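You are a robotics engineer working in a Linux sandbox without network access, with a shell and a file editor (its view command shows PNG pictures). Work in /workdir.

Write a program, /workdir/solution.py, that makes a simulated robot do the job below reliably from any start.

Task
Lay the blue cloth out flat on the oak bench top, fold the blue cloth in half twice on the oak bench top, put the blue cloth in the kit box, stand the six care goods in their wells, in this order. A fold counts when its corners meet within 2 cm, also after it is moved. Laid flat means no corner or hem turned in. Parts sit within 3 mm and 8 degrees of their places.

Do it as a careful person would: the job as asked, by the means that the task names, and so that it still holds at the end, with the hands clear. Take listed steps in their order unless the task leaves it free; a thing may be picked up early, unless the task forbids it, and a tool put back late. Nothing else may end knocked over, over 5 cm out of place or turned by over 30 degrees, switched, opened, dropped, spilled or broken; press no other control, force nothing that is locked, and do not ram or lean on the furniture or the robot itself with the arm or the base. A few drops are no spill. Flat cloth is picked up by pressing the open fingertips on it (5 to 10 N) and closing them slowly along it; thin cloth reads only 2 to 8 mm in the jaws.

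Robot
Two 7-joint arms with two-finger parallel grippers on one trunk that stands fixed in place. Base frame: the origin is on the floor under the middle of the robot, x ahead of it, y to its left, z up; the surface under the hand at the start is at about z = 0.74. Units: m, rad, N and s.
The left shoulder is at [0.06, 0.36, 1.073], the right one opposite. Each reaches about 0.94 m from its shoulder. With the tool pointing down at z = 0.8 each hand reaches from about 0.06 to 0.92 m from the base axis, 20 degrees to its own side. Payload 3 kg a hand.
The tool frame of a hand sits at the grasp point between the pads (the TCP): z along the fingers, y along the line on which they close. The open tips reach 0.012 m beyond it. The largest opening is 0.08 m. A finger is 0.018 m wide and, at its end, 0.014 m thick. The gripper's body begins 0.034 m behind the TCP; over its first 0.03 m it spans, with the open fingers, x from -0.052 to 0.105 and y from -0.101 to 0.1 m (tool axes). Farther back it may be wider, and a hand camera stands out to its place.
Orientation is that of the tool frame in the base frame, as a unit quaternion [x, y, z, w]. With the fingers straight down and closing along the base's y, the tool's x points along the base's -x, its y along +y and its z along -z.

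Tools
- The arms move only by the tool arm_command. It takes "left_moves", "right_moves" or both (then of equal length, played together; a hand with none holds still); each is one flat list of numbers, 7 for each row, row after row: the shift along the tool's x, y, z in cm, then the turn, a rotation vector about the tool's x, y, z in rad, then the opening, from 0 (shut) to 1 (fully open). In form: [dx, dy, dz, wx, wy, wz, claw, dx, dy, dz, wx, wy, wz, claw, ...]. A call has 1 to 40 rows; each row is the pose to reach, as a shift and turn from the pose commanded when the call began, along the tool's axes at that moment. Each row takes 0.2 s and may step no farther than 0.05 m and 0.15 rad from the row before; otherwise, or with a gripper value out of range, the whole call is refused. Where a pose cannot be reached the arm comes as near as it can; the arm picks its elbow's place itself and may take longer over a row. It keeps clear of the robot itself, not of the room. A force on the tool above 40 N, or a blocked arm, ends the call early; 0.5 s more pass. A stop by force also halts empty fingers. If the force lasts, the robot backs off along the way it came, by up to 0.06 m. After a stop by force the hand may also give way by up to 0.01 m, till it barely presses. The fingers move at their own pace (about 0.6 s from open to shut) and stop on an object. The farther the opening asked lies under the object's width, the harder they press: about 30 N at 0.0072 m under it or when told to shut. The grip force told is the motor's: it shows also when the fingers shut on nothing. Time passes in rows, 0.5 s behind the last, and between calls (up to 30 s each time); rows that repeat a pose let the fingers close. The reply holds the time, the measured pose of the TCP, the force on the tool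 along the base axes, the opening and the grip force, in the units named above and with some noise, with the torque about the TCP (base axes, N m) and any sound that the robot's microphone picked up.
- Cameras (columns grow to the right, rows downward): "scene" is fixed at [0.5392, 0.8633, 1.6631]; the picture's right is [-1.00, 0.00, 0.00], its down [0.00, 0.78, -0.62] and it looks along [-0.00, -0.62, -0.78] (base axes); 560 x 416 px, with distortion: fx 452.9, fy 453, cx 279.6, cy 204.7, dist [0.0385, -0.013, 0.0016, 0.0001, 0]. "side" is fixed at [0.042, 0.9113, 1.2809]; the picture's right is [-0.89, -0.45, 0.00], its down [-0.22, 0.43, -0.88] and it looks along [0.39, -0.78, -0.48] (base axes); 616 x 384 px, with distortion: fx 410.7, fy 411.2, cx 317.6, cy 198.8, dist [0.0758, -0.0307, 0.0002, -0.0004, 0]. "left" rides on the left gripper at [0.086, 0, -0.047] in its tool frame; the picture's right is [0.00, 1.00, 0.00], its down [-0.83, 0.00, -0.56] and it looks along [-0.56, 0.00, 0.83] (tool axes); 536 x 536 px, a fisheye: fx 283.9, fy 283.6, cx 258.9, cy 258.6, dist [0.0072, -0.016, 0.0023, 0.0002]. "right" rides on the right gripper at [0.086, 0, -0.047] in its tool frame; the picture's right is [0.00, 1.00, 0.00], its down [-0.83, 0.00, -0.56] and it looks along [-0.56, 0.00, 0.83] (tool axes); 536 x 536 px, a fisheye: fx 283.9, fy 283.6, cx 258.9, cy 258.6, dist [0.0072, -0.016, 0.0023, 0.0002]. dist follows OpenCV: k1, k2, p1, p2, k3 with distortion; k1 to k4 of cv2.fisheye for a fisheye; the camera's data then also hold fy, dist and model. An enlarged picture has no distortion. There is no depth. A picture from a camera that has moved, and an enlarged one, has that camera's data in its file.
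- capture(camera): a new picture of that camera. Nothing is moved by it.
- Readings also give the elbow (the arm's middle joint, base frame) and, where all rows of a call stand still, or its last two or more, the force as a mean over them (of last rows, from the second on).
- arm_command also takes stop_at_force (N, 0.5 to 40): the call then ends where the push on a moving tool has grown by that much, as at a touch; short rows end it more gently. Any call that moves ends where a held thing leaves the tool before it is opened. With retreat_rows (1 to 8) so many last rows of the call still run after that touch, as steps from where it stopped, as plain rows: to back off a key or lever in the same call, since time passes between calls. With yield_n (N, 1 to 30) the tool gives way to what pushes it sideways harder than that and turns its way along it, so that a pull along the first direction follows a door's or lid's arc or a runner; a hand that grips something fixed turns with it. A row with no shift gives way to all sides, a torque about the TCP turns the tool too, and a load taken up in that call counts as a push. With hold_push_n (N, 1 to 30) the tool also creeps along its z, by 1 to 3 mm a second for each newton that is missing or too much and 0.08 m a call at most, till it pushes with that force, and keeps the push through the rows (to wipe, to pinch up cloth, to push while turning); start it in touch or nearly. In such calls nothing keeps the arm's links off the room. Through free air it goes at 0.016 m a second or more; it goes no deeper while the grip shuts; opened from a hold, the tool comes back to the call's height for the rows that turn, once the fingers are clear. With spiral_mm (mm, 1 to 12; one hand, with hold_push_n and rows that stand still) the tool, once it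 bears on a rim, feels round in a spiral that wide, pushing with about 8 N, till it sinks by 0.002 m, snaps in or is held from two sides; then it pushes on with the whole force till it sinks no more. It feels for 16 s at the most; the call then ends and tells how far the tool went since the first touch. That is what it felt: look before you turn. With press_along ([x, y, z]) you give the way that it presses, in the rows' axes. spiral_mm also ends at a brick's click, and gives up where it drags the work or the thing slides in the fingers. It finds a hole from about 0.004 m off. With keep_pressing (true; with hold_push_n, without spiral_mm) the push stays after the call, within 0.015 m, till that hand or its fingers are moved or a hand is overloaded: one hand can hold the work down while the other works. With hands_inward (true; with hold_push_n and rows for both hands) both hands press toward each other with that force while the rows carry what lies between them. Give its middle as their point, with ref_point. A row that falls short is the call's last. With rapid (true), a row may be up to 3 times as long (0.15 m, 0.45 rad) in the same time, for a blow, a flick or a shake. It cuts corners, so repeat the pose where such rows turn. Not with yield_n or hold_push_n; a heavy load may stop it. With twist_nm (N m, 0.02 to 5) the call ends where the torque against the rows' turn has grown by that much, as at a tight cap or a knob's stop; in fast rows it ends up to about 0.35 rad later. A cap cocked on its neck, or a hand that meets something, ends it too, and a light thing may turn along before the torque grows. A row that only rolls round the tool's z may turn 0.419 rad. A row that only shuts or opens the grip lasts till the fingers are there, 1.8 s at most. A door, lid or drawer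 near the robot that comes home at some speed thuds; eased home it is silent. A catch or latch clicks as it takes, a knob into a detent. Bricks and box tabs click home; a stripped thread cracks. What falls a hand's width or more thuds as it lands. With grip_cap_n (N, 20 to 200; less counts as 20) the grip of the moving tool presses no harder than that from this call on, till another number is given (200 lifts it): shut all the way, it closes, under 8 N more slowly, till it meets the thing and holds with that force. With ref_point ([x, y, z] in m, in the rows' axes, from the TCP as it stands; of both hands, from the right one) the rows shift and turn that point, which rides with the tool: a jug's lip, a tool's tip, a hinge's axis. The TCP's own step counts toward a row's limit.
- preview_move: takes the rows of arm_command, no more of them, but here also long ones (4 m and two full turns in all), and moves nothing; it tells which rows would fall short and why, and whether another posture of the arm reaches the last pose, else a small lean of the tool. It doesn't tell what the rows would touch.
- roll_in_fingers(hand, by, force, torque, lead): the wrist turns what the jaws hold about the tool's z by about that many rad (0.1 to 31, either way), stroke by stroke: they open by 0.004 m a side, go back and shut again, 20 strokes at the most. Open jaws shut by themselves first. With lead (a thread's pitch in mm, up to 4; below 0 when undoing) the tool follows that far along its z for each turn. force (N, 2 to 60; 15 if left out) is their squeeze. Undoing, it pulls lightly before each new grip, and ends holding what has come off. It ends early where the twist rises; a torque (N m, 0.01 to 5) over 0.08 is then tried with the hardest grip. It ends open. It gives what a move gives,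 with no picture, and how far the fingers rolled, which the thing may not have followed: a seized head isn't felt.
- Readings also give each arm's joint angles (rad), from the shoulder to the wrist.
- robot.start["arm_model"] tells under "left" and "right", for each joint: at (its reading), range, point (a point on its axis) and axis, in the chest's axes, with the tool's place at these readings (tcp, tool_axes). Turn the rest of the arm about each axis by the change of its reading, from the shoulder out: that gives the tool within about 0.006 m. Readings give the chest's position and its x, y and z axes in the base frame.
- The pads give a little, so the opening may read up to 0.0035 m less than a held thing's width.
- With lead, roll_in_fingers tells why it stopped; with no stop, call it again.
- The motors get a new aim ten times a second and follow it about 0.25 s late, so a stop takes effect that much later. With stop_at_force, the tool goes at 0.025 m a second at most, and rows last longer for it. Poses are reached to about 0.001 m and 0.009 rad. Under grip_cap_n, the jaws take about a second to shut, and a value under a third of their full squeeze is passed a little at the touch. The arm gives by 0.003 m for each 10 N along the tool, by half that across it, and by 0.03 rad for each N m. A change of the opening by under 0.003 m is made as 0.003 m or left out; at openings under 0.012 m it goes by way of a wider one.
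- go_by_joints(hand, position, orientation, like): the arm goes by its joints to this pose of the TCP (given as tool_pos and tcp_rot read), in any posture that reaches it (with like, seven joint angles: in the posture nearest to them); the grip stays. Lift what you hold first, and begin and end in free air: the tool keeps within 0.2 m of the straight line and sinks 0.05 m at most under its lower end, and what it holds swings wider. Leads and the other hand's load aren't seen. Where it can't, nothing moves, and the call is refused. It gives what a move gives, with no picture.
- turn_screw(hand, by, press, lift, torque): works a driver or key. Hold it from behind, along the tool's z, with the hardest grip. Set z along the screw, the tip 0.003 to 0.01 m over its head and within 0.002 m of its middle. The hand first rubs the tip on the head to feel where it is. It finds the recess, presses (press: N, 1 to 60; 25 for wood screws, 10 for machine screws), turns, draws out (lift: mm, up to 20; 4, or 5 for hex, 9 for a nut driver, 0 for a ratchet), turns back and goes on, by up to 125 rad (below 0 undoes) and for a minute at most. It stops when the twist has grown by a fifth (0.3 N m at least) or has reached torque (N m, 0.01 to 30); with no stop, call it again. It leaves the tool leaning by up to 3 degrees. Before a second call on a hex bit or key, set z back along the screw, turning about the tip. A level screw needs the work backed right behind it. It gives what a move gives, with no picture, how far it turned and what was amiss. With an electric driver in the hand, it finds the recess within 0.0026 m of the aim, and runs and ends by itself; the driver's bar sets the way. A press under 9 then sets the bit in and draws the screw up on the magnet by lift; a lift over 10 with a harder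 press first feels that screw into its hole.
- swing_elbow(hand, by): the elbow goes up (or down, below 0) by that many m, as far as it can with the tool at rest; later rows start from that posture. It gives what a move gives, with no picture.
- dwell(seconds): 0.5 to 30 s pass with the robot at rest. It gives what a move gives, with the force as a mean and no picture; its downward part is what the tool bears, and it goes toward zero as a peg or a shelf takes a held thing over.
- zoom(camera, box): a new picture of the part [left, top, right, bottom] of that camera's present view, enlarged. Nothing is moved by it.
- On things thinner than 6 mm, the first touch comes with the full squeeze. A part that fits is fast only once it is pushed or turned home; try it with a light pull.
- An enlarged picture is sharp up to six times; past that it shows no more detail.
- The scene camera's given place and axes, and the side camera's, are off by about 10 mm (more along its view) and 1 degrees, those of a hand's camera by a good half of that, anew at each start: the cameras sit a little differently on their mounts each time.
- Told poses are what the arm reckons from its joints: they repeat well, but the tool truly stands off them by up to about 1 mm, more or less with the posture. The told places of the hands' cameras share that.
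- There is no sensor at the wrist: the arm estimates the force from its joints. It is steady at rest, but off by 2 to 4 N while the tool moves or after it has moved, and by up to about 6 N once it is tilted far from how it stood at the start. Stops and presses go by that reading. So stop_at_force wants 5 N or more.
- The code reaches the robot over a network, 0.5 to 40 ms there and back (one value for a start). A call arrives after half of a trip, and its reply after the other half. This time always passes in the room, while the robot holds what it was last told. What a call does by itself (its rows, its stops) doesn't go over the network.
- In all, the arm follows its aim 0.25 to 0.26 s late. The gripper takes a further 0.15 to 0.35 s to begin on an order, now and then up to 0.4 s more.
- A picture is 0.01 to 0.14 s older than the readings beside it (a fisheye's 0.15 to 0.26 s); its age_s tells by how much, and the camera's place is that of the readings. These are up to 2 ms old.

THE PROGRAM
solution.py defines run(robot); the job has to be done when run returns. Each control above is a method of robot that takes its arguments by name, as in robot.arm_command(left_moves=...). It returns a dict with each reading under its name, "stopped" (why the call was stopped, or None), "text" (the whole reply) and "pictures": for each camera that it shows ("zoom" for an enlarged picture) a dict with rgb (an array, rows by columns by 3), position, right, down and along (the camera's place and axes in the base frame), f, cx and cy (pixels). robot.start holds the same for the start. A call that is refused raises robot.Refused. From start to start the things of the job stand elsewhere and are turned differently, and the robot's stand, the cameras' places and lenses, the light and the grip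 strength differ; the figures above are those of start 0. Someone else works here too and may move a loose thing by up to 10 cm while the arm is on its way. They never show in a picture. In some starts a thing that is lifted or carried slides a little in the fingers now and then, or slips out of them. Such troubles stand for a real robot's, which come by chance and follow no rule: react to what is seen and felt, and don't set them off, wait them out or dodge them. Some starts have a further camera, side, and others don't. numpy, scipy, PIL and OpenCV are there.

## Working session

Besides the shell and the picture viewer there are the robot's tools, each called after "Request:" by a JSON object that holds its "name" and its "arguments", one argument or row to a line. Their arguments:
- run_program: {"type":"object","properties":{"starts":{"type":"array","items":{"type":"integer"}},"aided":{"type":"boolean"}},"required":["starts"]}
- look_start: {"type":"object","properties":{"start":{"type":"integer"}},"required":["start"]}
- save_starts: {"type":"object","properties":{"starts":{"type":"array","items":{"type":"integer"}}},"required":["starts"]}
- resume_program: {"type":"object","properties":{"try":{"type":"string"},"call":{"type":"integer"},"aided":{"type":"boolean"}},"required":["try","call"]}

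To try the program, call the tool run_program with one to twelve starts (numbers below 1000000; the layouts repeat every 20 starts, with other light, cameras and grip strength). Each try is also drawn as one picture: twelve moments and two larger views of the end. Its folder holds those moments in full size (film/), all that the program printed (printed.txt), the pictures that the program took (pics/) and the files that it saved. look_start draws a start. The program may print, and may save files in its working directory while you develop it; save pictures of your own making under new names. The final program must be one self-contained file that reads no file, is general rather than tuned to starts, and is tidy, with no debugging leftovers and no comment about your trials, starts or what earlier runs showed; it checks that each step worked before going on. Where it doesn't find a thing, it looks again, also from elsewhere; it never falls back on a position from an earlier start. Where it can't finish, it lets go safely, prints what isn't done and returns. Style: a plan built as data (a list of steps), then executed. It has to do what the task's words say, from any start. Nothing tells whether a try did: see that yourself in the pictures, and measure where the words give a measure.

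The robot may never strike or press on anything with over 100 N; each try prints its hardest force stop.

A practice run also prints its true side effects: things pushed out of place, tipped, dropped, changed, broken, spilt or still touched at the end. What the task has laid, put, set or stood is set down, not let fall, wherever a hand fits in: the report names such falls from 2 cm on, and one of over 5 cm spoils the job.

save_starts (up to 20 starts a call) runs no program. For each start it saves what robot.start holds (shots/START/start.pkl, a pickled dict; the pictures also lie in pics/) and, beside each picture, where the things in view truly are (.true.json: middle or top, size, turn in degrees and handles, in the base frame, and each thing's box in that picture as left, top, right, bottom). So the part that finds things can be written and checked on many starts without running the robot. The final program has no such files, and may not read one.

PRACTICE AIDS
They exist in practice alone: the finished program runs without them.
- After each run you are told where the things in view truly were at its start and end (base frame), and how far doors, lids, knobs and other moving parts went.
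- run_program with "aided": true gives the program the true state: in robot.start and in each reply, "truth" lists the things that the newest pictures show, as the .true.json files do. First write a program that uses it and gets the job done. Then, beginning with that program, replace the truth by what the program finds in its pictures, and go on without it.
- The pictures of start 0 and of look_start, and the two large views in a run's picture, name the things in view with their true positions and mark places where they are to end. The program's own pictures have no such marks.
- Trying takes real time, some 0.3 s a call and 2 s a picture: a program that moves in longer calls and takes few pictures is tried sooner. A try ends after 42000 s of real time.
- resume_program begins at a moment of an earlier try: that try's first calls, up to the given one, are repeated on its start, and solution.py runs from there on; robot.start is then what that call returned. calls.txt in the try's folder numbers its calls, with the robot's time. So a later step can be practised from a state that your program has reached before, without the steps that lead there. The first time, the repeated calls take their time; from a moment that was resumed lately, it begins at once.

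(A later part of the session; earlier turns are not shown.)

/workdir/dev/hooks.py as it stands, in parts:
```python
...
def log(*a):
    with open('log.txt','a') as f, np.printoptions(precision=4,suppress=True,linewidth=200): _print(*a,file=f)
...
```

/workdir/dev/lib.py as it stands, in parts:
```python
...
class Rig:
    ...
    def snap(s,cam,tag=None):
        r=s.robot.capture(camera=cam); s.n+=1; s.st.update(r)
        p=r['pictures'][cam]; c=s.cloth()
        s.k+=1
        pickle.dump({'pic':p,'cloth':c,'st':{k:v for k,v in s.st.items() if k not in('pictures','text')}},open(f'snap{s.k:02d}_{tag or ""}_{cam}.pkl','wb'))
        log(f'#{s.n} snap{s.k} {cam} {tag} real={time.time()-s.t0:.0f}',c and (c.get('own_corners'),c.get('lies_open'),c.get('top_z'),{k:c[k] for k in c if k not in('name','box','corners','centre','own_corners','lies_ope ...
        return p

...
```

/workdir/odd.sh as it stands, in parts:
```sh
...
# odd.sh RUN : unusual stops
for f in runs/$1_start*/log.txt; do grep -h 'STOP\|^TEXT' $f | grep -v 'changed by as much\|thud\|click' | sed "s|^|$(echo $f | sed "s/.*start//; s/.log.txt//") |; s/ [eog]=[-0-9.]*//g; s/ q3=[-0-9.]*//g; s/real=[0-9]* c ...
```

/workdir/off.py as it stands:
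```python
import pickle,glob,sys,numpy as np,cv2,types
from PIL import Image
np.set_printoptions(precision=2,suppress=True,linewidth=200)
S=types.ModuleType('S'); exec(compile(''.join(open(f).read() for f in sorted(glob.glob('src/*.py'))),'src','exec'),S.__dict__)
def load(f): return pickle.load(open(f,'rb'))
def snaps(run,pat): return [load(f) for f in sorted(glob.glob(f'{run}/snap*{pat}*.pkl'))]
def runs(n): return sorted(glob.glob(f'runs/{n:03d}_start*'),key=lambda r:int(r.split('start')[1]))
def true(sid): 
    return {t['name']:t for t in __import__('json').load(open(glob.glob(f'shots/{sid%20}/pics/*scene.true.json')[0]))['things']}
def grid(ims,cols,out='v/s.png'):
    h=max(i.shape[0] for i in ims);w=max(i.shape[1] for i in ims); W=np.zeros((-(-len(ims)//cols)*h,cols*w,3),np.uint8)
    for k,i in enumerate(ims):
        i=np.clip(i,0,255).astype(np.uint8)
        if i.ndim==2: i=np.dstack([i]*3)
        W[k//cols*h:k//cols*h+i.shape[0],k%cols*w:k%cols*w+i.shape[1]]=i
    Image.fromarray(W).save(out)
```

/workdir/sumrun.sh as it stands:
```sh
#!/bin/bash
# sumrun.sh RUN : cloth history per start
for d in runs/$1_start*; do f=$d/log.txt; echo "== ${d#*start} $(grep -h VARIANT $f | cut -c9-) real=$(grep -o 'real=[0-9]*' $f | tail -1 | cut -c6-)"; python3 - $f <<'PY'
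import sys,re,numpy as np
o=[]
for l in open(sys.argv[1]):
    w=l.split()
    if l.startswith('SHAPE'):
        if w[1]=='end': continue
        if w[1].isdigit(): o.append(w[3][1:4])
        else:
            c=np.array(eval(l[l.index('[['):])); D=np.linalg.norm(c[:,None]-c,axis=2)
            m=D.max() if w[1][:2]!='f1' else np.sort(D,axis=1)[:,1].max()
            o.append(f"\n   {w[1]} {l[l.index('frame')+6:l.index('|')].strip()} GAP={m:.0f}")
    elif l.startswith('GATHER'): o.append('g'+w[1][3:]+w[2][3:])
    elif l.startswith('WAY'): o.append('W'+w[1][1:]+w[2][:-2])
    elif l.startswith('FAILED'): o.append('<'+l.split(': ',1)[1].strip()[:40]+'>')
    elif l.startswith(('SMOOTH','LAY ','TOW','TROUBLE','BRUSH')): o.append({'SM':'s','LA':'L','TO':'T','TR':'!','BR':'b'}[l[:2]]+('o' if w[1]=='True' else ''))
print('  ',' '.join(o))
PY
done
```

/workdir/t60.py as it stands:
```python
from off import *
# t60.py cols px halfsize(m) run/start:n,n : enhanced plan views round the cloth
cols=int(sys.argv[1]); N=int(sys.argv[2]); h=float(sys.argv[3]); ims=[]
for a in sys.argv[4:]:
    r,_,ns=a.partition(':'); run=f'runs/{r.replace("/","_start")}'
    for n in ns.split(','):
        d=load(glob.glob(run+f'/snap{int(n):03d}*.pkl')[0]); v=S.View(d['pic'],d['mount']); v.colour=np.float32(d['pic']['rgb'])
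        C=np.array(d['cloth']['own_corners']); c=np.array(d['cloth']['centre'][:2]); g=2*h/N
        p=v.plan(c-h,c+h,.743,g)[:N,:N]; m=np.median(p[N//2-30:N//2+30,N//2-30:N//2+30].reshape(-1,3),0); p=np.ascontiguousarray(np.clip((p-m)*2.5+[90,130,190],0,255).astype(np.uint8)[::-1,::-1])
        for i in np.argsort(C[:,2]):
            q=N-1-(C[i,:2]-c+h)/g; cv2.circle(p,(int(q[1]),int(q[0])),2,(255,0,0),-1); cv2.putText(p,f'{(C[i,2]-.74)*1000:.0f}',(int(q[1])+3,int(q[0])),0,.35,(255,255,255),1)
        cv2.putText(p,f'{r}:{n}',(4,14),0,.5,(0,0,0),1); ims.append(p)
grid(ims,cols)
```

View /workdir/v/s.png

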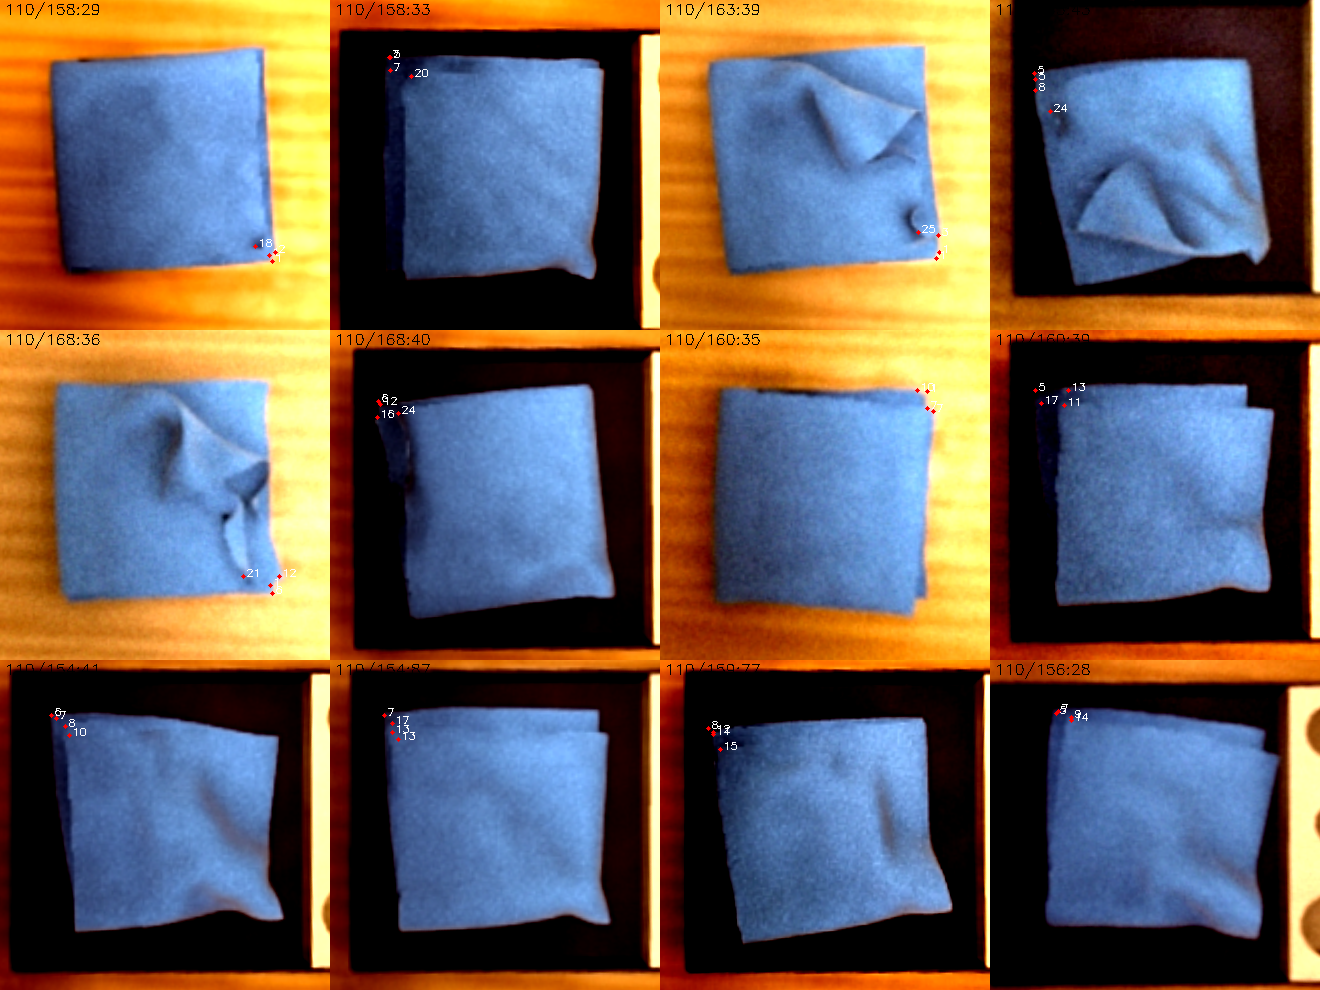

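```bash
cd /workdir && grep -H 'limit at \(5[4-9]\|[6-9][0-9]\|1[0-9][0-9]\) N' runs/0[5-9]*/log.txt runs/1*/log.txt | sed 's/runs.//; s/.log.txt//; s/real=[0-9]* clk=[0-9.]*//; s/ [eog]=[-0-9.]*//g; s/ q3=[-0-9.]*//g; s/ F=\[[^]]*\]//g; s/STOP stopped in//; s/: the force on the tool passed its limit at//; s/(the readings.*//; s/\(\.[0-9][0-9][0-9]\)[0-9]*/\1/g' | cut -c1-230; ls -d runs/0[5-9]* runs/1* | wc -l
```

```text
060_start63:#118  n=18 {'hold_push_n': 9}  L=[0.439, 0.232, 0.754, -1.931, -0.009, 0.003] R=[0.425, -0.000, 0.753, 1.624, -0.001, 0.004]  row 5 (left hand) 62 N 
060_start63:#225  n=12   L=[0.509, 0.153, 0.753, -0.801, -0.002, -0.005] R=[0.642, 0.017, 0.758, 2.337, 0.0, 0.0]  row 3 (left hand) 62 N 
060_start65:#93  n=18 {'hold_push_n': 9}  L=[0.427, 0.331, 0.752, -1.047, 0.0, 0.0] R=[0.551, 0.172, 0.755, 1.831, 0.003, -0.002]  row 12 (left hand) 57 N 
060_start68:#105  n=18 {'hold_push_n': 9}  L=[0.428, 0.306, 0.755, -1.263, 0.042, -0.135] R=[0.574, 0.182, 0.754, 0.182, 0.009, 0.002]  row 5 (left hand) 55 N 
061_start83:#297  n=6   L=[0.415, 0.29, 0.753, -0.853, 0.002, 0.001] R=[0.658, 0.008, 0.753, 2.283, -0.001, 0.007]  row 2 (left hand) 66 N 
098_start140:#91  n=17 {'hold_push_n': 7}  L=[0.445, 0.326, 0.754, -1.095, -0.002, -0.007] R=[0.580, 0.158, 0.753, 2.965, 0.006, -0.000]  row 6 (left hand) 55 N 
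098_start145:#915  n=2   R=[0.679, -0.441, 1.351, 1.570, 0.018, -0.001]  row 2 (right hand) 56 N 
098_start145:#1065  n=2   R=[0.666, -0.441, 1.364, 1.553, 0.025, -0.005]  row 2 (right hand) 56 N 
098_start145:#1080  n=2   R=[0.664, -0.441, 1.366, 1.559, 0.018, -0.007]  row 2 (right hand) 54 N 
098_start145:#1120  n=2   R=[0.663, -0.441, 1.368, 1.562, 0.029, -0.01]  row 2 (right hand) 54 N 
098_start145:#1130  n=2   R=[0.663, -0.441, 1.372, 1.559, 0.031, -0.014]  row 2 (right hand) 54 N 
098_start145:#1175  n=2   R=[0.661, -0.441, 1.376, 1.542, 0.039, -0.014]  row 2 (right hand) 55 N 
098_start145:#2120  n=2   R=[0.604, -0.441, 1.426, 1.553, 0.038, -0.007]  row 2 (right hand) 59 N 
098_start145:#2135  n=2   R=[0.605, -0.441, 1.427, 1.536, 0.046, -0.010]  row 2 (right hand) 56 N 
098_start145:#2185  n=2   R=[0.604, -0.441, 1.425, 1.556, 0.036, -0.005]  row 2 (right hand) 56 N 
098_start148:#548  n=17 {'hold_push_n': 7}  L=[0.428, 0.248, 0.753, -0.622, 0.006, -0.006] R=[0.447, 0.064, 0.753, 1.279, 0.002, 0.004]  row 17 (left hand) 57 N 
098_start148:#562  n=17 {'hold_push_n': 7}  L=[0.421, 0.296, 0.753, -0.814, 0.0, 0.0] R=[0.601, 0.024, 0.753, 2.066, -0.002, 0.003]  row 4 (left hand) 56 N 
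110_start157:#125  n=17 {'hold_push_n': 7}  L=[0.415, 0.312, 0.754, -0.920, 0.003, -0.001] R=[0.559, 0.205, 0.755, 0.299, -0.129, -0.039]  row 4 (left hand) 72 N 
110_start157:#240  n=26 {'hold_push_n': 10}  L=[0.487, 0.268, 0.754, -1.563, 0.001, 0.001]  row 3 (left hand) 56 N 
110_start157:FAILED could not slide the cloth's end over the bench's edge: stopped on the way: stopped in row 3 (left hand) 56 N 
110_start159:#434  n=10 {'hold_push_n': 6}  L=[0.670, 0.188, 0.752, -1.599, -0.002, 0.002] R=[0.673, -0.043, 0.753, -0.736, 0.001, -0.000]  row 9 (left hand) 54 N 
110_start160:#461  n=3   L=[0.438, 0.198, 0.753, -0.944, 0.003, -0.001] R=[0.437, -0.041, 0.756, 0.721, -0.001, -0.002]  row 3 (left hand) 76 N 
149
```

```bash
cd /workdir && for r in 077 089 098; do ./sumrun.sh $r | cut -c1-420; done; diff <(sed -n '/^class Spreader/,/^# ----.*folding/p' src_077/g_cloth.py) <(sed -n '/^class Spreader/,/^# ----.*folding/p' src/g_cloth.py)
```

```text
== 120 limit=85 real=5489
   .24 T .22 L .77 L ! .77 L .83 b .85 b .85 L .97 s .98 s .97 
   f1 [145 291] miss 6 GAP=8 g027027 
   f2 [155 168] miss 26 GAP=44 <the quarters do not lie on each other> .28 L .67 L .65 L .84 L .83 L .80 L .83 L .86 s .88 s .84 L .77 L .78 L .82
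== 122 limit=85 real=5228
   .24 L .74 L ! .72 L .43 L .78 L .89 L .91 s .97 s .96 
   f1 [144 287] miss 4 GAP=8 g029029 <the left hand fell short> ! .26 L .38 L .35 L .38 L .35 L .39 To .21 L ! .21 L .21
== 124 limit=85 real=5362
   .3 L .54 L .91 b .93 s .96 s .97 
   f1 [145 288] miss 9 GAP=58 g031029 
   f2 [152 168] miss 19 GAP=61 <the quarters do not lie on each other> .27 L .28 L .43 L .94 b .95 L .87 b .88 Lo .71 b .76 b .81 b .80 L .94 s .97 s .97 
   f1 [143 289] miss 3 GAP=6 g036029 
   f2 [150 161] miss 21 GAP=35 <the quarters do not lie on each other> .26 L .47 L .70
== 126 limit=85 real=5166
   .23 L .43 L ! .40 L .40 L .49 L .95 s .96 s .98 
   f1 [144 293] miss 7 GAP=7 g032027 
   f2 [149 152] miss 11 GAP=26 <the quarters do not lie on each other> .25 L .37 L .89 s .90 b .91 b .91 L .96 s .96 s .97 
   f1 [143 291] miss 7 GAP=6 g03032 
   f2 [148 176] miss 35 GAP=60 <the quarters do not lie on each other> .26 L ! .27 L .25 L .41
== 127 limit=85 real=5298
   ! .28 L .72 L .89 b .90 b .90 Lo .75 L .84 L .86 s .79 L .74 b .77 L .89 b .90 L .86 s .84 L .35 To .22 L .50 L .50 L .68 L .9 s .82 L .79 L .84 b .87 s .83 L .92
== 129 limit=85 real=5572
   .29 L .38 L .68 L .93 b .95 s .95 s .96 s .96 
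   f1 [147 292] miss 14 GAP=16 g03034 
   f2 [146 158] miss 19 GAP=49 <the quarters do not lie on each other> .24 L .28 L .55 L .64 L ! .59 L .92 s .96 s .01 
   f1 [146 292] miss 5 GAP=6 g03403 
   f2 [146 147] miss 11 GAP=16 <the quarters do not lie on each other> .25 L .21 L .21 L .34
== 130 limit=85 real=5239
   .28 L .48 L .84 L .95 s .98 s .98 
   f1 [145 294] miss 13 GAP=19 g034027 
   f2 [148 152] miss 14 GAP=17 <the quarters do not lie on each other> .26 L .31 L .33 L .58 L .91 s .92 s .94 s .94 s .94 L .93 s .93 b .97 Lo .66 L .75 L .93 s .93 s .96 
   f1 [145 290] miss 5 GAP=6 g027027 
   f2 [147 152] miss 17 GAP=32 <the quarters do not lie on each other> .25
== 132 limit=85 real=5444
   .32 T .28 L .91 s .97 s .98 
   f1 [147 293] miss 7 GAP=4 g035032 
   f2 [154 160] miss 22 GAP=29 <the quarters do not lie on each other> .27 T .37 L .42 L .45 L .46 L ! .45 L .44 To .27 L .57 L .89 L .48 L .42 L .42 L .65 To .26 L .43
== 134 limit=85 real=5445
   .29 L .68 L .90 s .91 s .92 s .91 s .90 L .93 b .93 L .94 s .94 s .94 s .93 s .94 
   f1 [145 288] miss 11 GAP=12 g031023 
   f2 [149 154] miss 17 GAP=29 <the quarters do not lie on each other> .25 L .28 L ! .26 L .26 L .26 To .25 L .40 L .45 L .75
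== 135 limit=85 real=5390
   .24 T .22 L .48 L .94 b .95 s .97 s .97 
   f1 [143 295] miss 16 GAP=40 <the halves do not lie on each other> .49 L .43 L ! .42 L .53 L .60 L .93 b .96 s .96 s .96 
   f1 [142 298] miss 11 GAP=28 <the halves do not lie on each other> .49 L .47 L .58 L .57 L .64 L .91 b .93 s .87 b .80 b .79 L .93 b .94 Lo .59
== 136 limit=85 real=5298
   .28 L .67 L .89 s .87 s .94 
   f1 [146 294] miss 14 GAP=16 g026096 
   f2 [150 159] miss 20 GAP=86 <the quarters do not lie on each other> .26 L .27 L .26 L .50 L .88 L ! .88 L .79 L .81 b .85 b .86 Lo .68 b .69 To .33 L .39 L .87 b .89 s .86 s .90 s .85 L .82
== 138 limit=85 real=5682
   .28 T .26 L .43 L .86 s .88 L .88 s .91 s .93 s .97 
   f1 [143 294] miss 6 GAP=7 g029029 
   f2 [153 163] miss 22 GAP=34 <the quarters do not lie on each other> .26 L .25 L .36 L .41 T .37 L .45 L .75 L .91 s .96 s .97 
   f1 [142 293] miss 11 GAP=10 g073026 
   f2 [144 153] miss 16 GAP=27 <the quarters do not lie on each other> .24
== 136 base='077_start136' real=109
   
   pre [286 287] miss 12 [283 274 274 275] [393 389] tips [1, -3, 5, 2] GAP=398 
   f1 [145 291] miss 15 GAP=13 !
== 140 limit=75,FLAT=.003,TAUT=0 real=4615
   .24 T .25 L .45 L .92 s .96 s .96 s .97 s .97 L .85 b .86 b .83 L .93 s .94 s .96 W-1 
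   f1 [151 299] miss 15 GAP=27 <the halves do not lie on each other> .51 L .51 L .52 L .55 L .45 To .30 L .40 L .38 L .29 L .84 L .91 s .97 s .98 s .97 s .98 L .91 s .88 s .91 s .89 s .90 L .93 s .95 s .95 s .96 s .96 L .91 s .81 L .90 b .91 L .88 s .85 L .84 L .86 b .88 Lo .62 To .24 L ! .24 L .30 L .39 L .44 L ! .39 L .58 L .82 L ! .79 L .81 L .94 s .97 s .98 s .98 W-1 
   f1 [144 292] miss 6 GAP=12 g026 
   f2 [152 165] miss 23 GAP=52 
   f2 [147 151] miss 11 GAP=29 
   f2 [149 158] miss 17 GAP=59 <the quarters do not lie on each other> .25 L .22 T .23 L .24 L .25 L .36
== 141 limit=75,FLAT=.006,TAUT=.241 real=2945
   .24 L .58 L .77 L ! .75 L .85 L .87 b .88 Lo .77 L .87 s .94 s .95 s .98 W-1 
   f1 [142 294] miss 6 GAP=4 g026 
   f2 [149 153] miss 15 GAP=21 
   f2 [141 237] miss 45 GAP=115 <the quarters do not lie on each other> .32 L .45 L .49 L .4 L .85 L .79 b .8 L .87 L .84 L .50 To .34 L .37 L .39 L .51 L .59 L .85 L .96 b .97 b .97 Lo .77 L .88 b .88 s .94 s .95 s .97 s .97 W-1 
   f1 [144 293] miss 6 GAP=8 g026 
   f2 [143 154] miss 9 GAP=16 
   f2 [142 146] miss 5 GAP=16 
   box [145 147] miss 6 GAP=21 
   box [145 147] miss 7 GAP=21
== 142 limit=75,FLAT=.003,TAUT=0 real=4546
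   <stopped on the way: stopped in row 5 (ri> .24 L .74 L .93 s .96 s .97 s .97 s .98 L .98 s .98 s .98 s .98 s .98 W1 
   f1 [145 291] miss 6 GAP=10 g023 
   f2 [152 176] miss 24 GAP=50 
   f2 [146 286] miss 60 GAP=202 <the quarters do not lie on each other> .35 L .51 L .96 s .97 s .97 s .98 W1 
   f1 [143 289] miss 5 GAP=7 g034 
   f2 [146 161] miss 13 GAP=34 
   f2 [152 163] miss 13 GAP=41 
   f2 [154 159] miss 14 GAP=43 <the quarters do not lie on each other> .27 L .28 L .63 L .85 L ! .84 L .95 s .98 s .98 W-1 
   f1 [145 291] miss 7 GAP=8 g076 
   f2 [147 163] miss 15 GAP=40 
   f2 [157 165] miss 18 GAP=53 
   f2 [161 161] miss 20 GAP=54 <the quarters do not lie on each other> .28 L .28 L .27 L .29 L .37 L .74 L .95 s .95 s .97 s .98 W1 
   f1 [144 291] miss 4 GAP=7 g042 
   f2 [148 151] miss 8 GAP=22 
   f2 [152 281] miss 61 GAP=219 <the quarters do not lie on each other> .34 L .75 L .92 b .94 Lo .76 b .78 L .94 b .95 L .91 s .98 s .98 s .98 s .99 W1 
   f1 [144 291] miss 4 GAP=8 g029 
   f2 [149 161] miss 18 GAP=32 
   f2 [151 161] miss 22 GAP=35 
   f2 [150 158] miss 11 GAP=36 <the quarters do not lie on each other> .27 L .18
== 143 limit=75,FLAT=.003,TAUT=0 real=4544
   .23 L .45 L .46 L ! .44 L .76 L .89 b .91 Lo .75 L .88 b .88 L .95 s .96 s .96 s .97 s .97 L .82 b .85 b .81 L .96 s .97 s .97 s .97 s .97 L .84 b .83 L .86 b .88 b .88 Lo .82 L .88 b .89 s .96 s .96 s .96 W1 
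   f1 [143 287] miss 4 GAP=3 g029 
   f2 [153 164] miss 16 GAP=28 
   f2 [148 156] miss 13 GAP=30 
   f2 [140 162] miss 18 GAP=45 <the quarters do not lie on each other> .24 L ! .23 T .24 L .20 L .34 L .90 s .93 s .96 s .97 s .97 L .90 b .93 Lo .77 b .79 L .95 s .94 b .94 Lo .71 L .95 b .96 s .96 s .97 s .97 s .97 L .94 s .96 s .97 s .97 s .97 W-1 
   f1 [143 290] miss 9 GAP=9 g026 
   f2 [143 160] miss 23 GAP=19 
   f2 [140 144] miss 14 GAP=16 
   f2 [134 149] miss 24 GAP=16 <the quarters do not lie on each other> .22 L .31 L .37 L .28 L .49 L .79 L ! .75 L ! .72 L ! .69 L .76
== 144 limit=75,FLAT=.003,TAUT=.241 real=4528
   .30 L .58 L .94 s .92 b .92 Lo .76 b .82 L .93 s .98 s .98 W1 
   f1 [144 291] miss 5 GAP=6 g029 
   f2 [148 175] miss 31 GAP=49 
   f2 [202 223] miss 89 GAP=190 <the quarters do not lie on each other> .35 L .43 L .85 b .90 b .90 b .90 L .93 s .95 s .97 W1 
   f1 [145 292] miss 4 GAP=6 g029 
   f2 [146 147] miss 8 GAP=55 
   box [151 151] miss 16 GAP=60 <the cloth is not inside the box> .26 T .32 L .49 L ! .35 L .53 L .87 b .88 s .81 L .89 s .93 b .94 Lo .76 L .94 b .96 s .96 s .97 s .97 s .98 W-1 
   f1 [142 293] miss 10 GAP=37 g039 
   f2 [147 158] miss 11 GAP=29 
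   f2 [147 164] miss 13 GAP=34 
   f2 [147 162] miss 13 GAP=32 <the quarters do not lie on each other> .25 L .24 L .49 L .71 L .94 b .95 Lo .75 L .36 L .82 L .78 L .92 b .94 b .95 s .95 s .97 s .97 s .97 L .94 b .96 s .96 s .96 s .96 s .97 L .92 b .94 L .93 L .91 To .35 L .67 L .91 b .92 b .92 s .92 b .92 Lo .78 L .88 b .87 b .72
== 145 limit=75,FLAT=.006,TAUT=.241 real=4316
   .31 L .48 L .71 L .96 s .98 s .98 W1 
   f1 [144 289] miss 5 GAP=4 g027 
   f2 [144 171] miss 24 GAP=31 
   f2 [147 260] miss 44 GAP=187 <the quarters do not lie on each other> .35 L .57 L ! .56 L .89 b .94 Lo ! .88 b .93 Lo ! .81 L .80 b .81 Lo .63 To .24 L .21 L .31 L .23 L .23 L .32 L ! .34 To .26 L .73 L .49 L .50 L ! ! .76 L .87 s .84 b .86 L .91 s .93 s .95 s .96 s .96 L .91 s .93 s .96 s .97 s .96 L .98 b .97 L .95 b .96 Lo .73 b .76 b .75 b ! ! ! ! ! ! ! ! ! ! ! ! ! ! ! ! ! ! ! ! ! ! ! ! ! ! ! ! ! ! ! ! ! ! ! ! 
== 146 limit=75,FLAT=.006,TAUT=0 real=4571
   .23 L ! .25 L .41 L .52 L .81 L .95 s .96 s .97 W1 
   f1 [144 291] miss 5 GAP=8 g094 
   f2 [161 162] miss 24 GAP=52 
   f2 [155 158] miss 28 GAP=33 
   f2 [158 284] miss 29 GAP=253 <the quarters do not lie on each other> .45 L ! .43 L .54 L .93 s .95 s .99 W1 
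   f1 [146 293] miss 4 GAP=4 g03 
   f2 [158 167] miss 25 GAP=43 
   f2 [194 268] miss 65 GAP=237 <the quarters do not lie on each other> .39 L .67 L .91 b .94 b .95 b .91 Lo .81 L .87 b .93 s .96 s .00 W-1 
   f1 [144 295] miss 9 GAP=16 g048 
   f2 [146 149] miss 5 GAP=25 
   box [146 161] miss 18 GAP=35 <the cloth has not stayed folded> .26 T .34 L .47 L .83 L .94 b .96 s .96 s .97 W-1 
   f1 [144 293] miss 6 GAP=14 g032 
   f2 [153 158] miss 18 GAP=29 
   f2 [147 152] miss 7 GAP=28 
   f2 [145 161] miss 16 GAP=35 <the quarters do not lie on each other> .26 L .32 L .5 L .52 L .66 L ! .65 L .80 L .89 b .92 b .93 b .90 b .89 Lo .64 L .87 b .87 b .88 b .86 Lo .76 L .92 b .95 Lo .78 b .80 L .78 L .79 L .77 L .77 L .78 L .77
== 147 limit=75,FLAT=.003,TAUT=.241 real=4245
   .28 L .56 L .37 L .62 L .89 b .95 b .95 L .90 b .91 Lo .71 L .91 b .94 L .96 b .98 s .98 s .98 s .99 s .98 L .96 b .97 s .97 s .98 s .98 s .97 L ! .88 s .95 s .96 s .97 W1 
   f1 [144 292] miss 8 GAP=8 g028 
   f2 [148 161] miss 19 GAP=35 
   f2 [153 158] miss 16 GAP=51 
   f2 [159 164] miss 19 GAP=72 <the quarters do not lie on each other> .28 L .39 L .74 L .86 b .86 L .92 b .96 Lo .75 L .43 L .39 L ! .38 To .19 L .27 L .33 L .66 L .74 L ! .74 L .81 L ! .76 L .82 L .87 b .92 Lo .76 b .82 L .94 s .96 s .97 s .97 s .97 L .91 s .96 s .97 s .97 s .97 L .95 s .96 s .97 s .97 s .97 W1 
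   f1 [144 290] miss 4 GAP=9 g04 
   f2 [145 148] miss 7 GAP=10 
   box [144 148] miss 8 GAP=20 
   box [144 148] miss 7 GAP=20
== 148 limit=75,FLAT=.006,TAUT=0 real=4533
   .29 L .65 L ! .64 L .36 L .36 L .54 To .29 L .48 L .52 L .56 L .54 L .46 L .44 L .68 L .64 L ! .62 L .71 L .71 L .81 L .86 L .87 T .32 L .28 L .30 L .34 L .64 L .91 b .95 Lo .80 b .83 b .83 b .83 L .80 b .81 Lo .79 b .94 b .94 b ! .96 b ! .96 L ! .87 b ! .87 b ! .87 T .82 L .87 L .49 L .55 L .71 L .82 b .86 b .87 Lo .72 b .73 L ! .67 To .24 L .31 L .33 L .46 L .90 b .96 Lo .67 L .94 b .96 Lo .77 b .84 L .90 b .93 
== 149 limit=75,FLAT=.006,TAUT=0 real=974
   .29 L .59 L .95 b .94 s .96 s .97 s .96 W1 
   f1 [144 285] miss 7 GAP=9 g043 
   f2 [141 147] miss 5 GAP=15 
   box [144 149] miss 9 GAP=30 
   box [144 149] miss 9 GAP=30
== 150 limit=75,FLAT=.003,TAUT=.241 real=4570
   <stopped on the way: stopped in row 6 (ri> .27 L .50 L .90 L .86 b .92 s .88 s .97 s .93 s .89 L .90 s .84 L .93 s .94 s .96 s .96 W-1 
   f1 [144 291] miss 3 GAP=5 g029 
   f2 [154 161] miss 18 GAP=28 
   f2 [156 172] miss 31 GAP=47 
   f2 [167 260] miss 73 GAP=216 <the quarters do not lie on each other> .38 L .51 L .88 s .86 L .90 s .78 L .83 b .89 L .90 b .93 b .93 b .93 b .93 Lo .83 L ! .76 L .89 s .89 s .95 s .97 W1 
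   f1 [144 290] miss 5 GAP=6 g026 
   f2 [149 156] miss 16 GAP=25 
   f2 [144 148] miss 12 GAP=22 
   f2 [144 148] miss 11 GAP=18 <the quarters do not lie on each other> .24 L .25 L .25 L .35 L .72 L .84 L .73 L .83 L .77 L .86 L .77 b .78 L .85 L .79 L .85 L .81 b .85 To .35 L .37 L .42 L .69 L .88 b .95 s .96 s .97 s .98 s .98 W-1 
   f1 [144 294] miss 7 GAP=11 g041 
   f2 [142 144] miss 10 GAP=14 
   f2 [143 238] miss 36 GAP=157 <the quarters do not lie on each other> .31
== 151 limit=75,FLAT=.006,TAUT=.241 real=4504
   .30 L .45 L .84 b .88 b .84 L .87 s .83 L .84 L .96 b .97 s .98 s .98 s .98 W1 
   f1 [143 294] miss 14 GAP=21 g027 
   f2 [149 169] miss 21 GAP=48 
   f2 [196 224] miss 84 GAP=168 <the quarters do not lie on each other> .39 L .49 L .91 b .92 b .92 Lo .75 b .75 L .95 b .95 L .98 s .99 s .99 s .99 W1 
   f1 [143 290] miss 10 GAP=4 g03 
   f2 [154 157] miss 14 GAP=26 
   f2 [158 239] miss 66 GAP=171 <the quarters do not lie on each other> .33 L .23 L .42 L .43 L ! .44 L .59 L .95 s .97 s .0 W1 
   f1 [144 291] miss 6 GAP=6 g03 
   f2 [162 166] miss 30 GAP=56 
   f2 [157 158] miss 14 GAP=40 
   f2 [161 171] miss 31 GAP=75 <the quarters do not lie on each other> .29 L .33 L .5 L .52 L ! .47 L .81 L .94 s .96 b .96 s .96 s .96 s .96 L .94 b .94 L .96 s .97 s .97 s .97 W1 
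   f1 [144 287] miss 5 GAP=4 g03 
   f2 [145 148] miss 14 GAP=7 
   f2 [142 148] miss 11 GAP=53 
   f2 [142 151] miss 13 GAP=45 <the quarters do not lie on each other> .25 L .35 L .33 L .46 L .67 L .93 s .95
21c21
<                 if len(self.ironed) >= 2 and shape.is_flat(0.011 + 0.001 * len(self.ironed)):
---
>                 if len(self.ironed) >= 2 and shape.is_flat(FLAT + 0.001 * len(self.ironed)):
43c43
<         if not shape.lies_open():
---
>         if not shape.lies_open() or norm(shape.middle - self.room.work) > 0.085:
62c62,63
<         poses = cloth.pinch_pair([(tips[h].xy - depth[h] * outward[h], heading(across), 0.0) for h in HANDS], SWINGS)[1]
---
>         poses = cloth.pinch_pair([Spot(tips[h].xy - depth[h] * outward[h], heading(across), 0.0, (depth[h] + 0.025) * outward[h])
>                                   for h in HANDS], SWINGS)[1]
84c85,86
<         poses = not stuck and self.best_pair(shape, avoid, dislike, deep=shape.share < 0.65 and self.stalls % 2)
---
>         juts = shape.points[:, 1].max() > self.room.edges[3] - 0.01
>         poses = not stuck and not juts and self.best_pair(shape, avoid, dislike, deep=shape.share < 0.65 and self.stalls % 2)
105c107
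<             turn = wrap(np.pi / 2 - heading(spots[0][0] - spots[1][0]))
---
>             turn = wrap(np.pi / 2 - heading(spots[0].xy - spots[1].xy))
119c121
<         poses = cloth.pinch_one(hand, xy, heading(way), 0.05, (0, -0.5, 0.5, -1.0, 1.0))
---
>         poses = cloth.pinch_one(hand, Spot(xy, heading(way), 0.05), (0, -0.5, 0.5, -1.0, 1.0))
153c155
<     """Where to pinch a vertex of the outline, the heading of the ridge, and the opening. A deep pinch takes one layer."""
---
>     """Where to pinch a vertex of the outline. A deep pinch takes one layer."""
155c157
<     return vertex.xy + inset * unit(vertex.inward), vertex.inward, PINCH_GAP
---
>     return Spot(vertex.xy + inset * unit(vertex.inward), vertex.inward)
```

```bash
cd /workdir && cat > seq.sh <<'E'
#!/bin/sh
# seq.sh RUN START : snap number, shape and action
awk '/snap[0-9]+ /{s=$2} /^SHAPE/{printf "\n%s %s", s, $0} /^(LAY|TOW|SMOOTH|BRUSH|TROUBLE)/{printf "  => %s", substr($0,1,24)}' runs/$1_start$2/log.txt | sed 's/SHAPE [0-9a-z]* area//; s/| open [0-9.]* top/top/; s/\] \[\[.*\]\]/]/; s/\[array.*//; s/  */ /g' | cut -c1-190
E
chmod +x seq.sh; ./seq.sh 110 160 | tail -32; echo; ./seq.sh 110 163 | tail -30; echo; ./seq.sh 110 152 | tail -26
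```

```text
snap46 0.421 frame [186 341] miss 137 top 0.768 [194 184 243 238 333 85] => LAY False 2 
snap47 0.798 frame [277 279] miss 55 top 0.758 [220 252 278 265 389 322] => LAY False 0 
snap48 0.93 frame [282 291] miss 41 [279 276 261 254] [400 354] tips [7, 8, -1, -9] top 0.758 [257 243 280 277 402 341] => SMOOTH [8, -9] D=355 [ar
snap49 0.938 frame [284 287] miss 34 [276 281 265 256] [399 362] tips [5, 6, 1, -6] top 0.755 [261 243 280 282 401 349] => SMOOTH [5, 1] D=406 [arr
snap50 0.947 frame [286 287] miss 34 [278 283 268 255] [403 363] tips [6, 4, 2, -5] top 0.755 [263 245 280 284 405 349] => SMOOTH [4, -5] D=364 [ar
snap51 0.906 frame [286 287] miss 15 [274 266 275 271] [393 375] tips [2, 1, 20, 3] top 0.756 [260 257 275 274 377 376] => BRUSH [2, 20] D=416 [arr
snap52 0.92 frame [283 296] miss 19 [275 273 279 273] [402 376] tips [2, 2, 13, 3] top 0.759 [271 267 275 274 377 391] => BRUSH [2, 13] D=418 [arr
snap53 0.909 frame [280 295] miss 19 [271 272 278 274] [400 374] tips [2, 1, 13, 3] top 0.759 [271 267 275 274 377 391] => LAY True 0 
snap54 0.752 frame [238 282] miss 38 tips [1, 12, 4, 8] top 0.771 [274 143 242 189 297 313] => BRUSH [12, 8] D=361 [arr
snap55 0.777 frame [244 293] miss 48 tips [0, 4, 12, 5] top 0.769 [279 139 257 209 278 351] => BRUSH [0, 12] D=336 [arr
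snap56 0.786 frame [241 284] miss 30 tips [1, 8, 18, 5] top 0.767 [276 142 264 202 300 336] => LAY False 1 
snap57 0.707 frame [230 279] miss 27 tips [-23, 9, 16, -6] top 0.768 [262 138 255 185 289 318] => LAY False 2 
snap58 0.811 frame [276 280] miss 49 top 0.76 [266 272 275 223 387 342] => LAY False 3 
snap59 0.88 frame [276 285] miss 41 [260 227 285 270] [374 363] tips [8, -6, -1, 2] top 0.761 [265 269 284 186 332 374] => SMOOTH [-6, 2] D=360 [ar
snap60 0.874 frame [274 282] miss 29 [262 234 282 269] [371 368] tips [9, 3, -1, 1] top 0.76 [269 268 281 193 341 372] => SMOOTH [9, -1] D=380 [ar
snap61 0.916 frame [285 286] miss 45 [268 237 286 282] [394 363] tips [4, 0, 2, -1] top 0.76 [274 283 286 196 334 394] => SMOOTH [0, -1] D=363 [ar
snap62 0.809 frame [269 279] miss 31 tips [7, 3, 2, -2] top 0.759 [268 272 270 191 346 359] => LAY False 4 
snap63 0.841 frame [281 283] miss 38 top 0.764 [276 278 280 176 348 363] => LAY False 5 
snap64 0.883 frame [282 284] miss 41 [270 226 282 274] [374 369] tips [8, -7, 2, 6] top 0.76 [258 275 282 194 334 375] => SMOOTH [-7, 6] D=369 [ar
snap65 0.83 frame [275 282] miss 27 tips [9, 1, 0, 2] top 0.759 [260 263 270 196 341 356] => LAY False 6 
snap66 0.863 frame [274 284] miss 19 [245 279 272 274] [377 379] tips [3, 1, 0, 2] top 0.758 [269 273 278 223 357 379] => SMOOTH [3, 0] D=382 [arr
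snap67 0.834 frame [274 280] miss 22 tips [3, 2, -2, 5] top 0.759 [267 273 274 227 366 369] => LAY False 7 
snap68 0.884 frame [280 286] miss 20 [272 246 280 276] [377 382] tips [4, 7, -1, 2] top 0.762 [269 276 280 221 360 378] => SMOOTH [4, -1] D=381 [ar
snap69 0.916 frame [284 285] miss 28 [278 249 283 280] [392 379] tips [7, 6, 2, 2] top 0.76 [274 282 285 226 357 394] => SMOOTH [6, 2] D=388 [arr
snap70 0.885 frame [281 284] miss 18 [278 250 279 277] [381 386] tips [8, 6, 1, -1] top 0.759 [276 277 280 227 364 384] => SMOOTH [8, 1] D=390 [arr
snap71 0.908 frame [284 287] miss 18 [280 253 283 281] [390 386] tips [7, 4, 1, -4] top 0.759 [277 281 285 228 363 392] => SMOOTH [4, -4] D=386 [ar
snap72 0.871 frame [280 283] miss 21 [278 250 276 277] [378 387] tips [9, 4, 0, -1] top 0.76 [276 276 279 227 366 381] => LAY False 8 
snap73 0.892 frame [275 283] miss 14 [250 280 272 273] [384 376] tips [5, -1, 3, 13] top 0.756 [269 269 279 227 360 378] => BRUSH [-1, 13] D=390 [ar
snap74 0.9 frame [281 284] miss 17 [248 281 280 274] [383 382] tips [4, 1, 2, 13] top 0.755 [271 277 280 228 360 386] => TOW True 
snap75 0.242 frame [163 214] miss 98 top 0.796 [127 57 32 115 132 32] => LAY False 0 
snap76 0.382 frame [201 262] miss 131 top 0.777 [241 90 55 241 187 83]
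snap77 SHAPE end top 0.777 [241 90 55 241 187 83]

snap51 0.867 frame [262 283] miss 15 [264 255 277 258] [365 380] tips [-1, -4, 4, 5] top 0.763 [279 245 250 260 376 355] => LAY False 0 
snap52 0.867 frame [268 280] miss 17 [257 234 277 266] [359 372] tips [1, 4, 10, 1] top 0.758 [278 226 241 267 362 351] => BRUSH [1, 10] D=372 [arr
snap53 0.875 frame [271 283] miss 22 [269 265 233 279] [373 367] tips [2, 4, 1, 8] top 0.757 [281 218 248 268 360 356] => LAY False 1 
snap54 0.88 frame [279 280] miss 20 [263 263 241 274] [374 362] tips [4, 9, 5, 9] top 0.756 [276 217 254 269 354 362] => SMOOTH [9, 9] D=381 [arr
snap55 0.929 frame [286 288] miss 34 [280 248 278 274] [392 371] tips [11, 5, 6, 3] top 0.757 [281 223 272 282 352 393] => BRUSH [11, 6] D=410 [arr
snap56 0.932 frame [287 287] miss 33 [283 247 279 279] [397 372] tips [8, 6, 5, 2] top 0.757 [281 223 276 284 352 398] => SMOOTH [6, 2] D=380 [arr
snap57 0.887 frame [279 285] miss 16 [279 250 274 275] [379 383] tips [6, 7, 5, -3] top 0.756 [277 224 277 277 365 379] => SMOOTH [7, -3] D=388 [ar
snap58 0.883 frame [278 284] miss 16 [278 252 273 276] [379 384] tips [8, 6, 5, -2] top 0.756 [277 225 277 277 367 379] => SMOOTH [8, 5] D=393 [arr
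snap59 0.894 frame [282 286] miss 19 [279 251 277 279] [386 382] tips [8, 5, 5, -2] top 0.756 [280 225 279 280 365 386] => LAY False 2 
snap60 0.889 frame [280 281] miss 20 [279 269 242 275] [372 379] tips [1, 4, 9, 8] top 0.755 [279 224 264 279 358 379] => SMOOTH [1, 9] D=384 [arr
snap61 0.886 frame [278 283] miss 18 [276 277 241 276] [378 378] tips [0, 7, 9, 10] top 0.755 [277 225 271 277 364 377] => BRUSH [7, 10] D=394 [arr
snap62 0.903 frame [284 285] miss 25 [281 239 277 281] [384 378] tips [8, 9, 8, 0] top 0.755 [280 225 276 282 365 385] => SMOOTH [8, 8] D=400 [arr
snap63 0.904 frame [284 285] miss 25 [280 241 277 281] [386 377] tips [8, 9, 7, 1] top 0.755 [281 225 277 282 365 386] => SMOOTH [9, 1] D=388 [arr
snap64 0.888 frame [279 283] miss 17 [277 277 240 277] [379 379] tips [0, 4, 9, 9] top 0.755 [280 226 275 278 366 381] => SMOOTH [4, 9] D=393 [arr
snap65 0.909 frame [283 287] miss 24 [279 244 281 281] [388 379] tips [2, 8, 6, 0] top 0.755 [283 226 278 284 365 391] => LAY False 3 
snap66 0.931 frame [284 286] miss 26 [268 243 279 270] [371 379] tips [8, 4, 8, 4] top 0.766 [283 229 254 271 363 370] => SMOOTH [8, 8] D=387 [arr
snap67 0.96 frame [285 288] miss 26 [281 248 281 279] [391 379] tips [2, 4, 6, 3] top 0.765 [283 233 271 283 362 393] => SMOOTH [4, 3] D=388 [arr
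snap68 0.941 frame [283 286] miss 14 [283 261 276 276] [384 391] tips [2, 2, 6, -3] top 0.754 [278 251 278 278 382 384] => SMOOTH [2, -3] D=391 [ar
snap69 0.935 frame [282 286] miss 15 [275 281 263 276] [393 382] tips [-2, 2, 0, 7] top 0.755 [280 251 278 277 384 384] => SMOOTH [2, 7] D=392 [arr
snap70 0.958 frame [285 288] miss 12 [284 264 279 279] [390 392] tips [2, 1, 6, -1] top 0.754 [283 252 280 282 383 392] => LAY False 0 
snap71 0.887 frame [273 283] miss 32 [239 265 278 263] [351 387] tips [4, 5, 5, 1] top 0.761 [281 257 233 266 381 350] => SMOOTH [4, 5] D=365 [arr
snap72 0.895 frame [273 284] miss 21 [253 259 277 272] [363 386] tips [5, 0, 4, 0] top 0.759 [281 250 240 272 380 356] => SMOOTH [0, 0] D=386 [] => TROUBLE while spreading 
snap73 0.895 frame [273 284] miss 19 [252 259 279 270] [363 386] tips [4, 0, 3, 2] top 0.759 [281 250 240 272 380 356] => SMOOTH [4, 3] D=373 [arr
snap74 0.889 frame [276 282] miss 13 [263 255 278 270] [372 382] tips [-5, 0, 3, 1] top 0.764 [280 245 243 270 375 358] => SMOOTH [-5, 3] D=371 [ar
snap75 0.78 frame [258 270] miss 17 tips [-2, 9, 2, -1] top 0.77 [273 231 242 247 351 350] => LAY False 1 
snap76 0.776 frame [261 281] miss 55 top 0.769 [278 183 224 258 317 343] => LAY False 2 
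snap77 0.879 frame [265 285] miss 14 [250 271 252 264] [368 366] tips [2, 7, 7, 8] top 0.774 [270 243 239 254 359 349] => LAY False 3 
snap78 0.847 frame [272 283] miss 29 tips [2, 7, -12, 5] top 0.766 [260 193 259 235 371 296] => LAY False 4 
snap79 0.873 frame [278 285] miss 40 [275 215 277 273] [361 374] tips [7, 6, 7, 11] top 0.756 [276 190 271 278 376 339]
snap80 SHAPE end top 0.756 [276 190 271 278 376 339]

snap35 0.794 frame [258 284] miss 37 tips [0, 4, -3, 2] top 0.762 [280 184 246 231 329 338] => LAY False 1 
snap36 0.85 frame [283 285] miss 63 top 0.769 [264 143 251 283 299 350] => LAY False 2 
snap37 0.819 frame [275 291] miss 65 top 0.757 [264 136 273 274 293 363] => LAY False 3 
snap38 0.794 frame [268 273] miss 37 tips [7, 6, 7, 8] top 0.774 [243 205 266 269 350 342] => LAY False 4 
snap39 0.754 frame [264 264] miss 23 tips [3, -24, -3, 6] top 0.773 [247 224 248 261 353 339] => LAY False 5 
snap40 0.485 frame [175 402] miss 124 top 0.761 [253 256 235 262 405 25] => TOW True 
snap41 0.39 frame [159 286] miss 86 top 0.777 [139 82 127 65 81 199] => LAY False 0 
snap42 0.462 frame [192 249] miss 49 top 0.776 [139 158 156 58 137 195] => LAY False 0 
snap43 0.711 frame [251 278] miss 46 top 0.76 [232 201 242 212 362 259] => LAY False 0 
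snap44 0.736 frame [238 297] miss 33 top 0.761 [235 217 261 203 359 287] => LAY False 1 
snap45 0.878 frame [260 289] miss 13 [246 263 259 283] [366 377] tips [3, 0, 0, 4] top 0.764 [248 257 281 220 359 350] => LAY False 0 
snap46 0.849 frame [255 283] miss 11 tips [2, 1, -1, 2] top 0.757 [255 248 280 221 359 351] => LAY False 1 
snap47 0.873 frame [260 290] miss 11 [248 278 256 277] [371 378] tips [6, 0, -10, 4] top 0.761 [259 256 281 221 361 358] => LAY False 2 
snap48 0.836 frame [256 283] miss 15 tips [4, 4, 6, -2] top 0.758 [214 255 279 251 350 354] => LAY False 3 
snap49 0.793 frame [265 286] miss 53 top 0.773 [232 263 280 159 305 345] => LAY False 4 
snap50 0.773 frame [264 275] miss 25 top 0.767 [219 262 274 214 348 334] => LAY False 5 
snap51 0.788 frame [257 280] miss 22 tips [1, 2, 9, 9] top 0.766 [232 253 268 213 359 322] => LAY False 6 
snap52 0.776 frame [255 277] miss 26 tips [-2, 4, -25, 7] top 0.768 [244 251 273 217 368 326] => LAY False 7 
snap53 0.786 frame [258 277] miss 26 tips [8, -2, 9, -2] top 0.767 [239 256 264 201 362 314] => LAY False 8 
snap54 0.755 frame [251 275] miss 25 tips [-2, 4, -13, 4] top 0.765 [244 245 262 211 364 314] => TOW True 
snap55 0.365 frame [164 260] miss 57 top 0.78 [153 139 75 146 95 211] => LAY False 0 
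snap56 0.513 frame [249 278] miss 132 top 0.767 [245 218 109 182 100 314] => LAY False 0 
snap57 0.721 frame [265 267] miss 44 top 0.769 [265 167 243 218 313 321] => LAY False 0 
snap58 0.626 frame [236 263] miss 34 top 0.78 [204 207 268 217 308 324] => LAY False 1 
snap59 0.709 frame [257 268] miss 48 top 0.764 [238 251 255 165 315 324]
snap60 SHAPE end top 0.764 [238 251 255 165 315 324]
```

```bash
cd /workdir && python3 t60.py 4 330 .19 110/160:49,61,69,72 110/163:56,63,70,77 110/152:45,47,51,53
```

```text
(no output)
```

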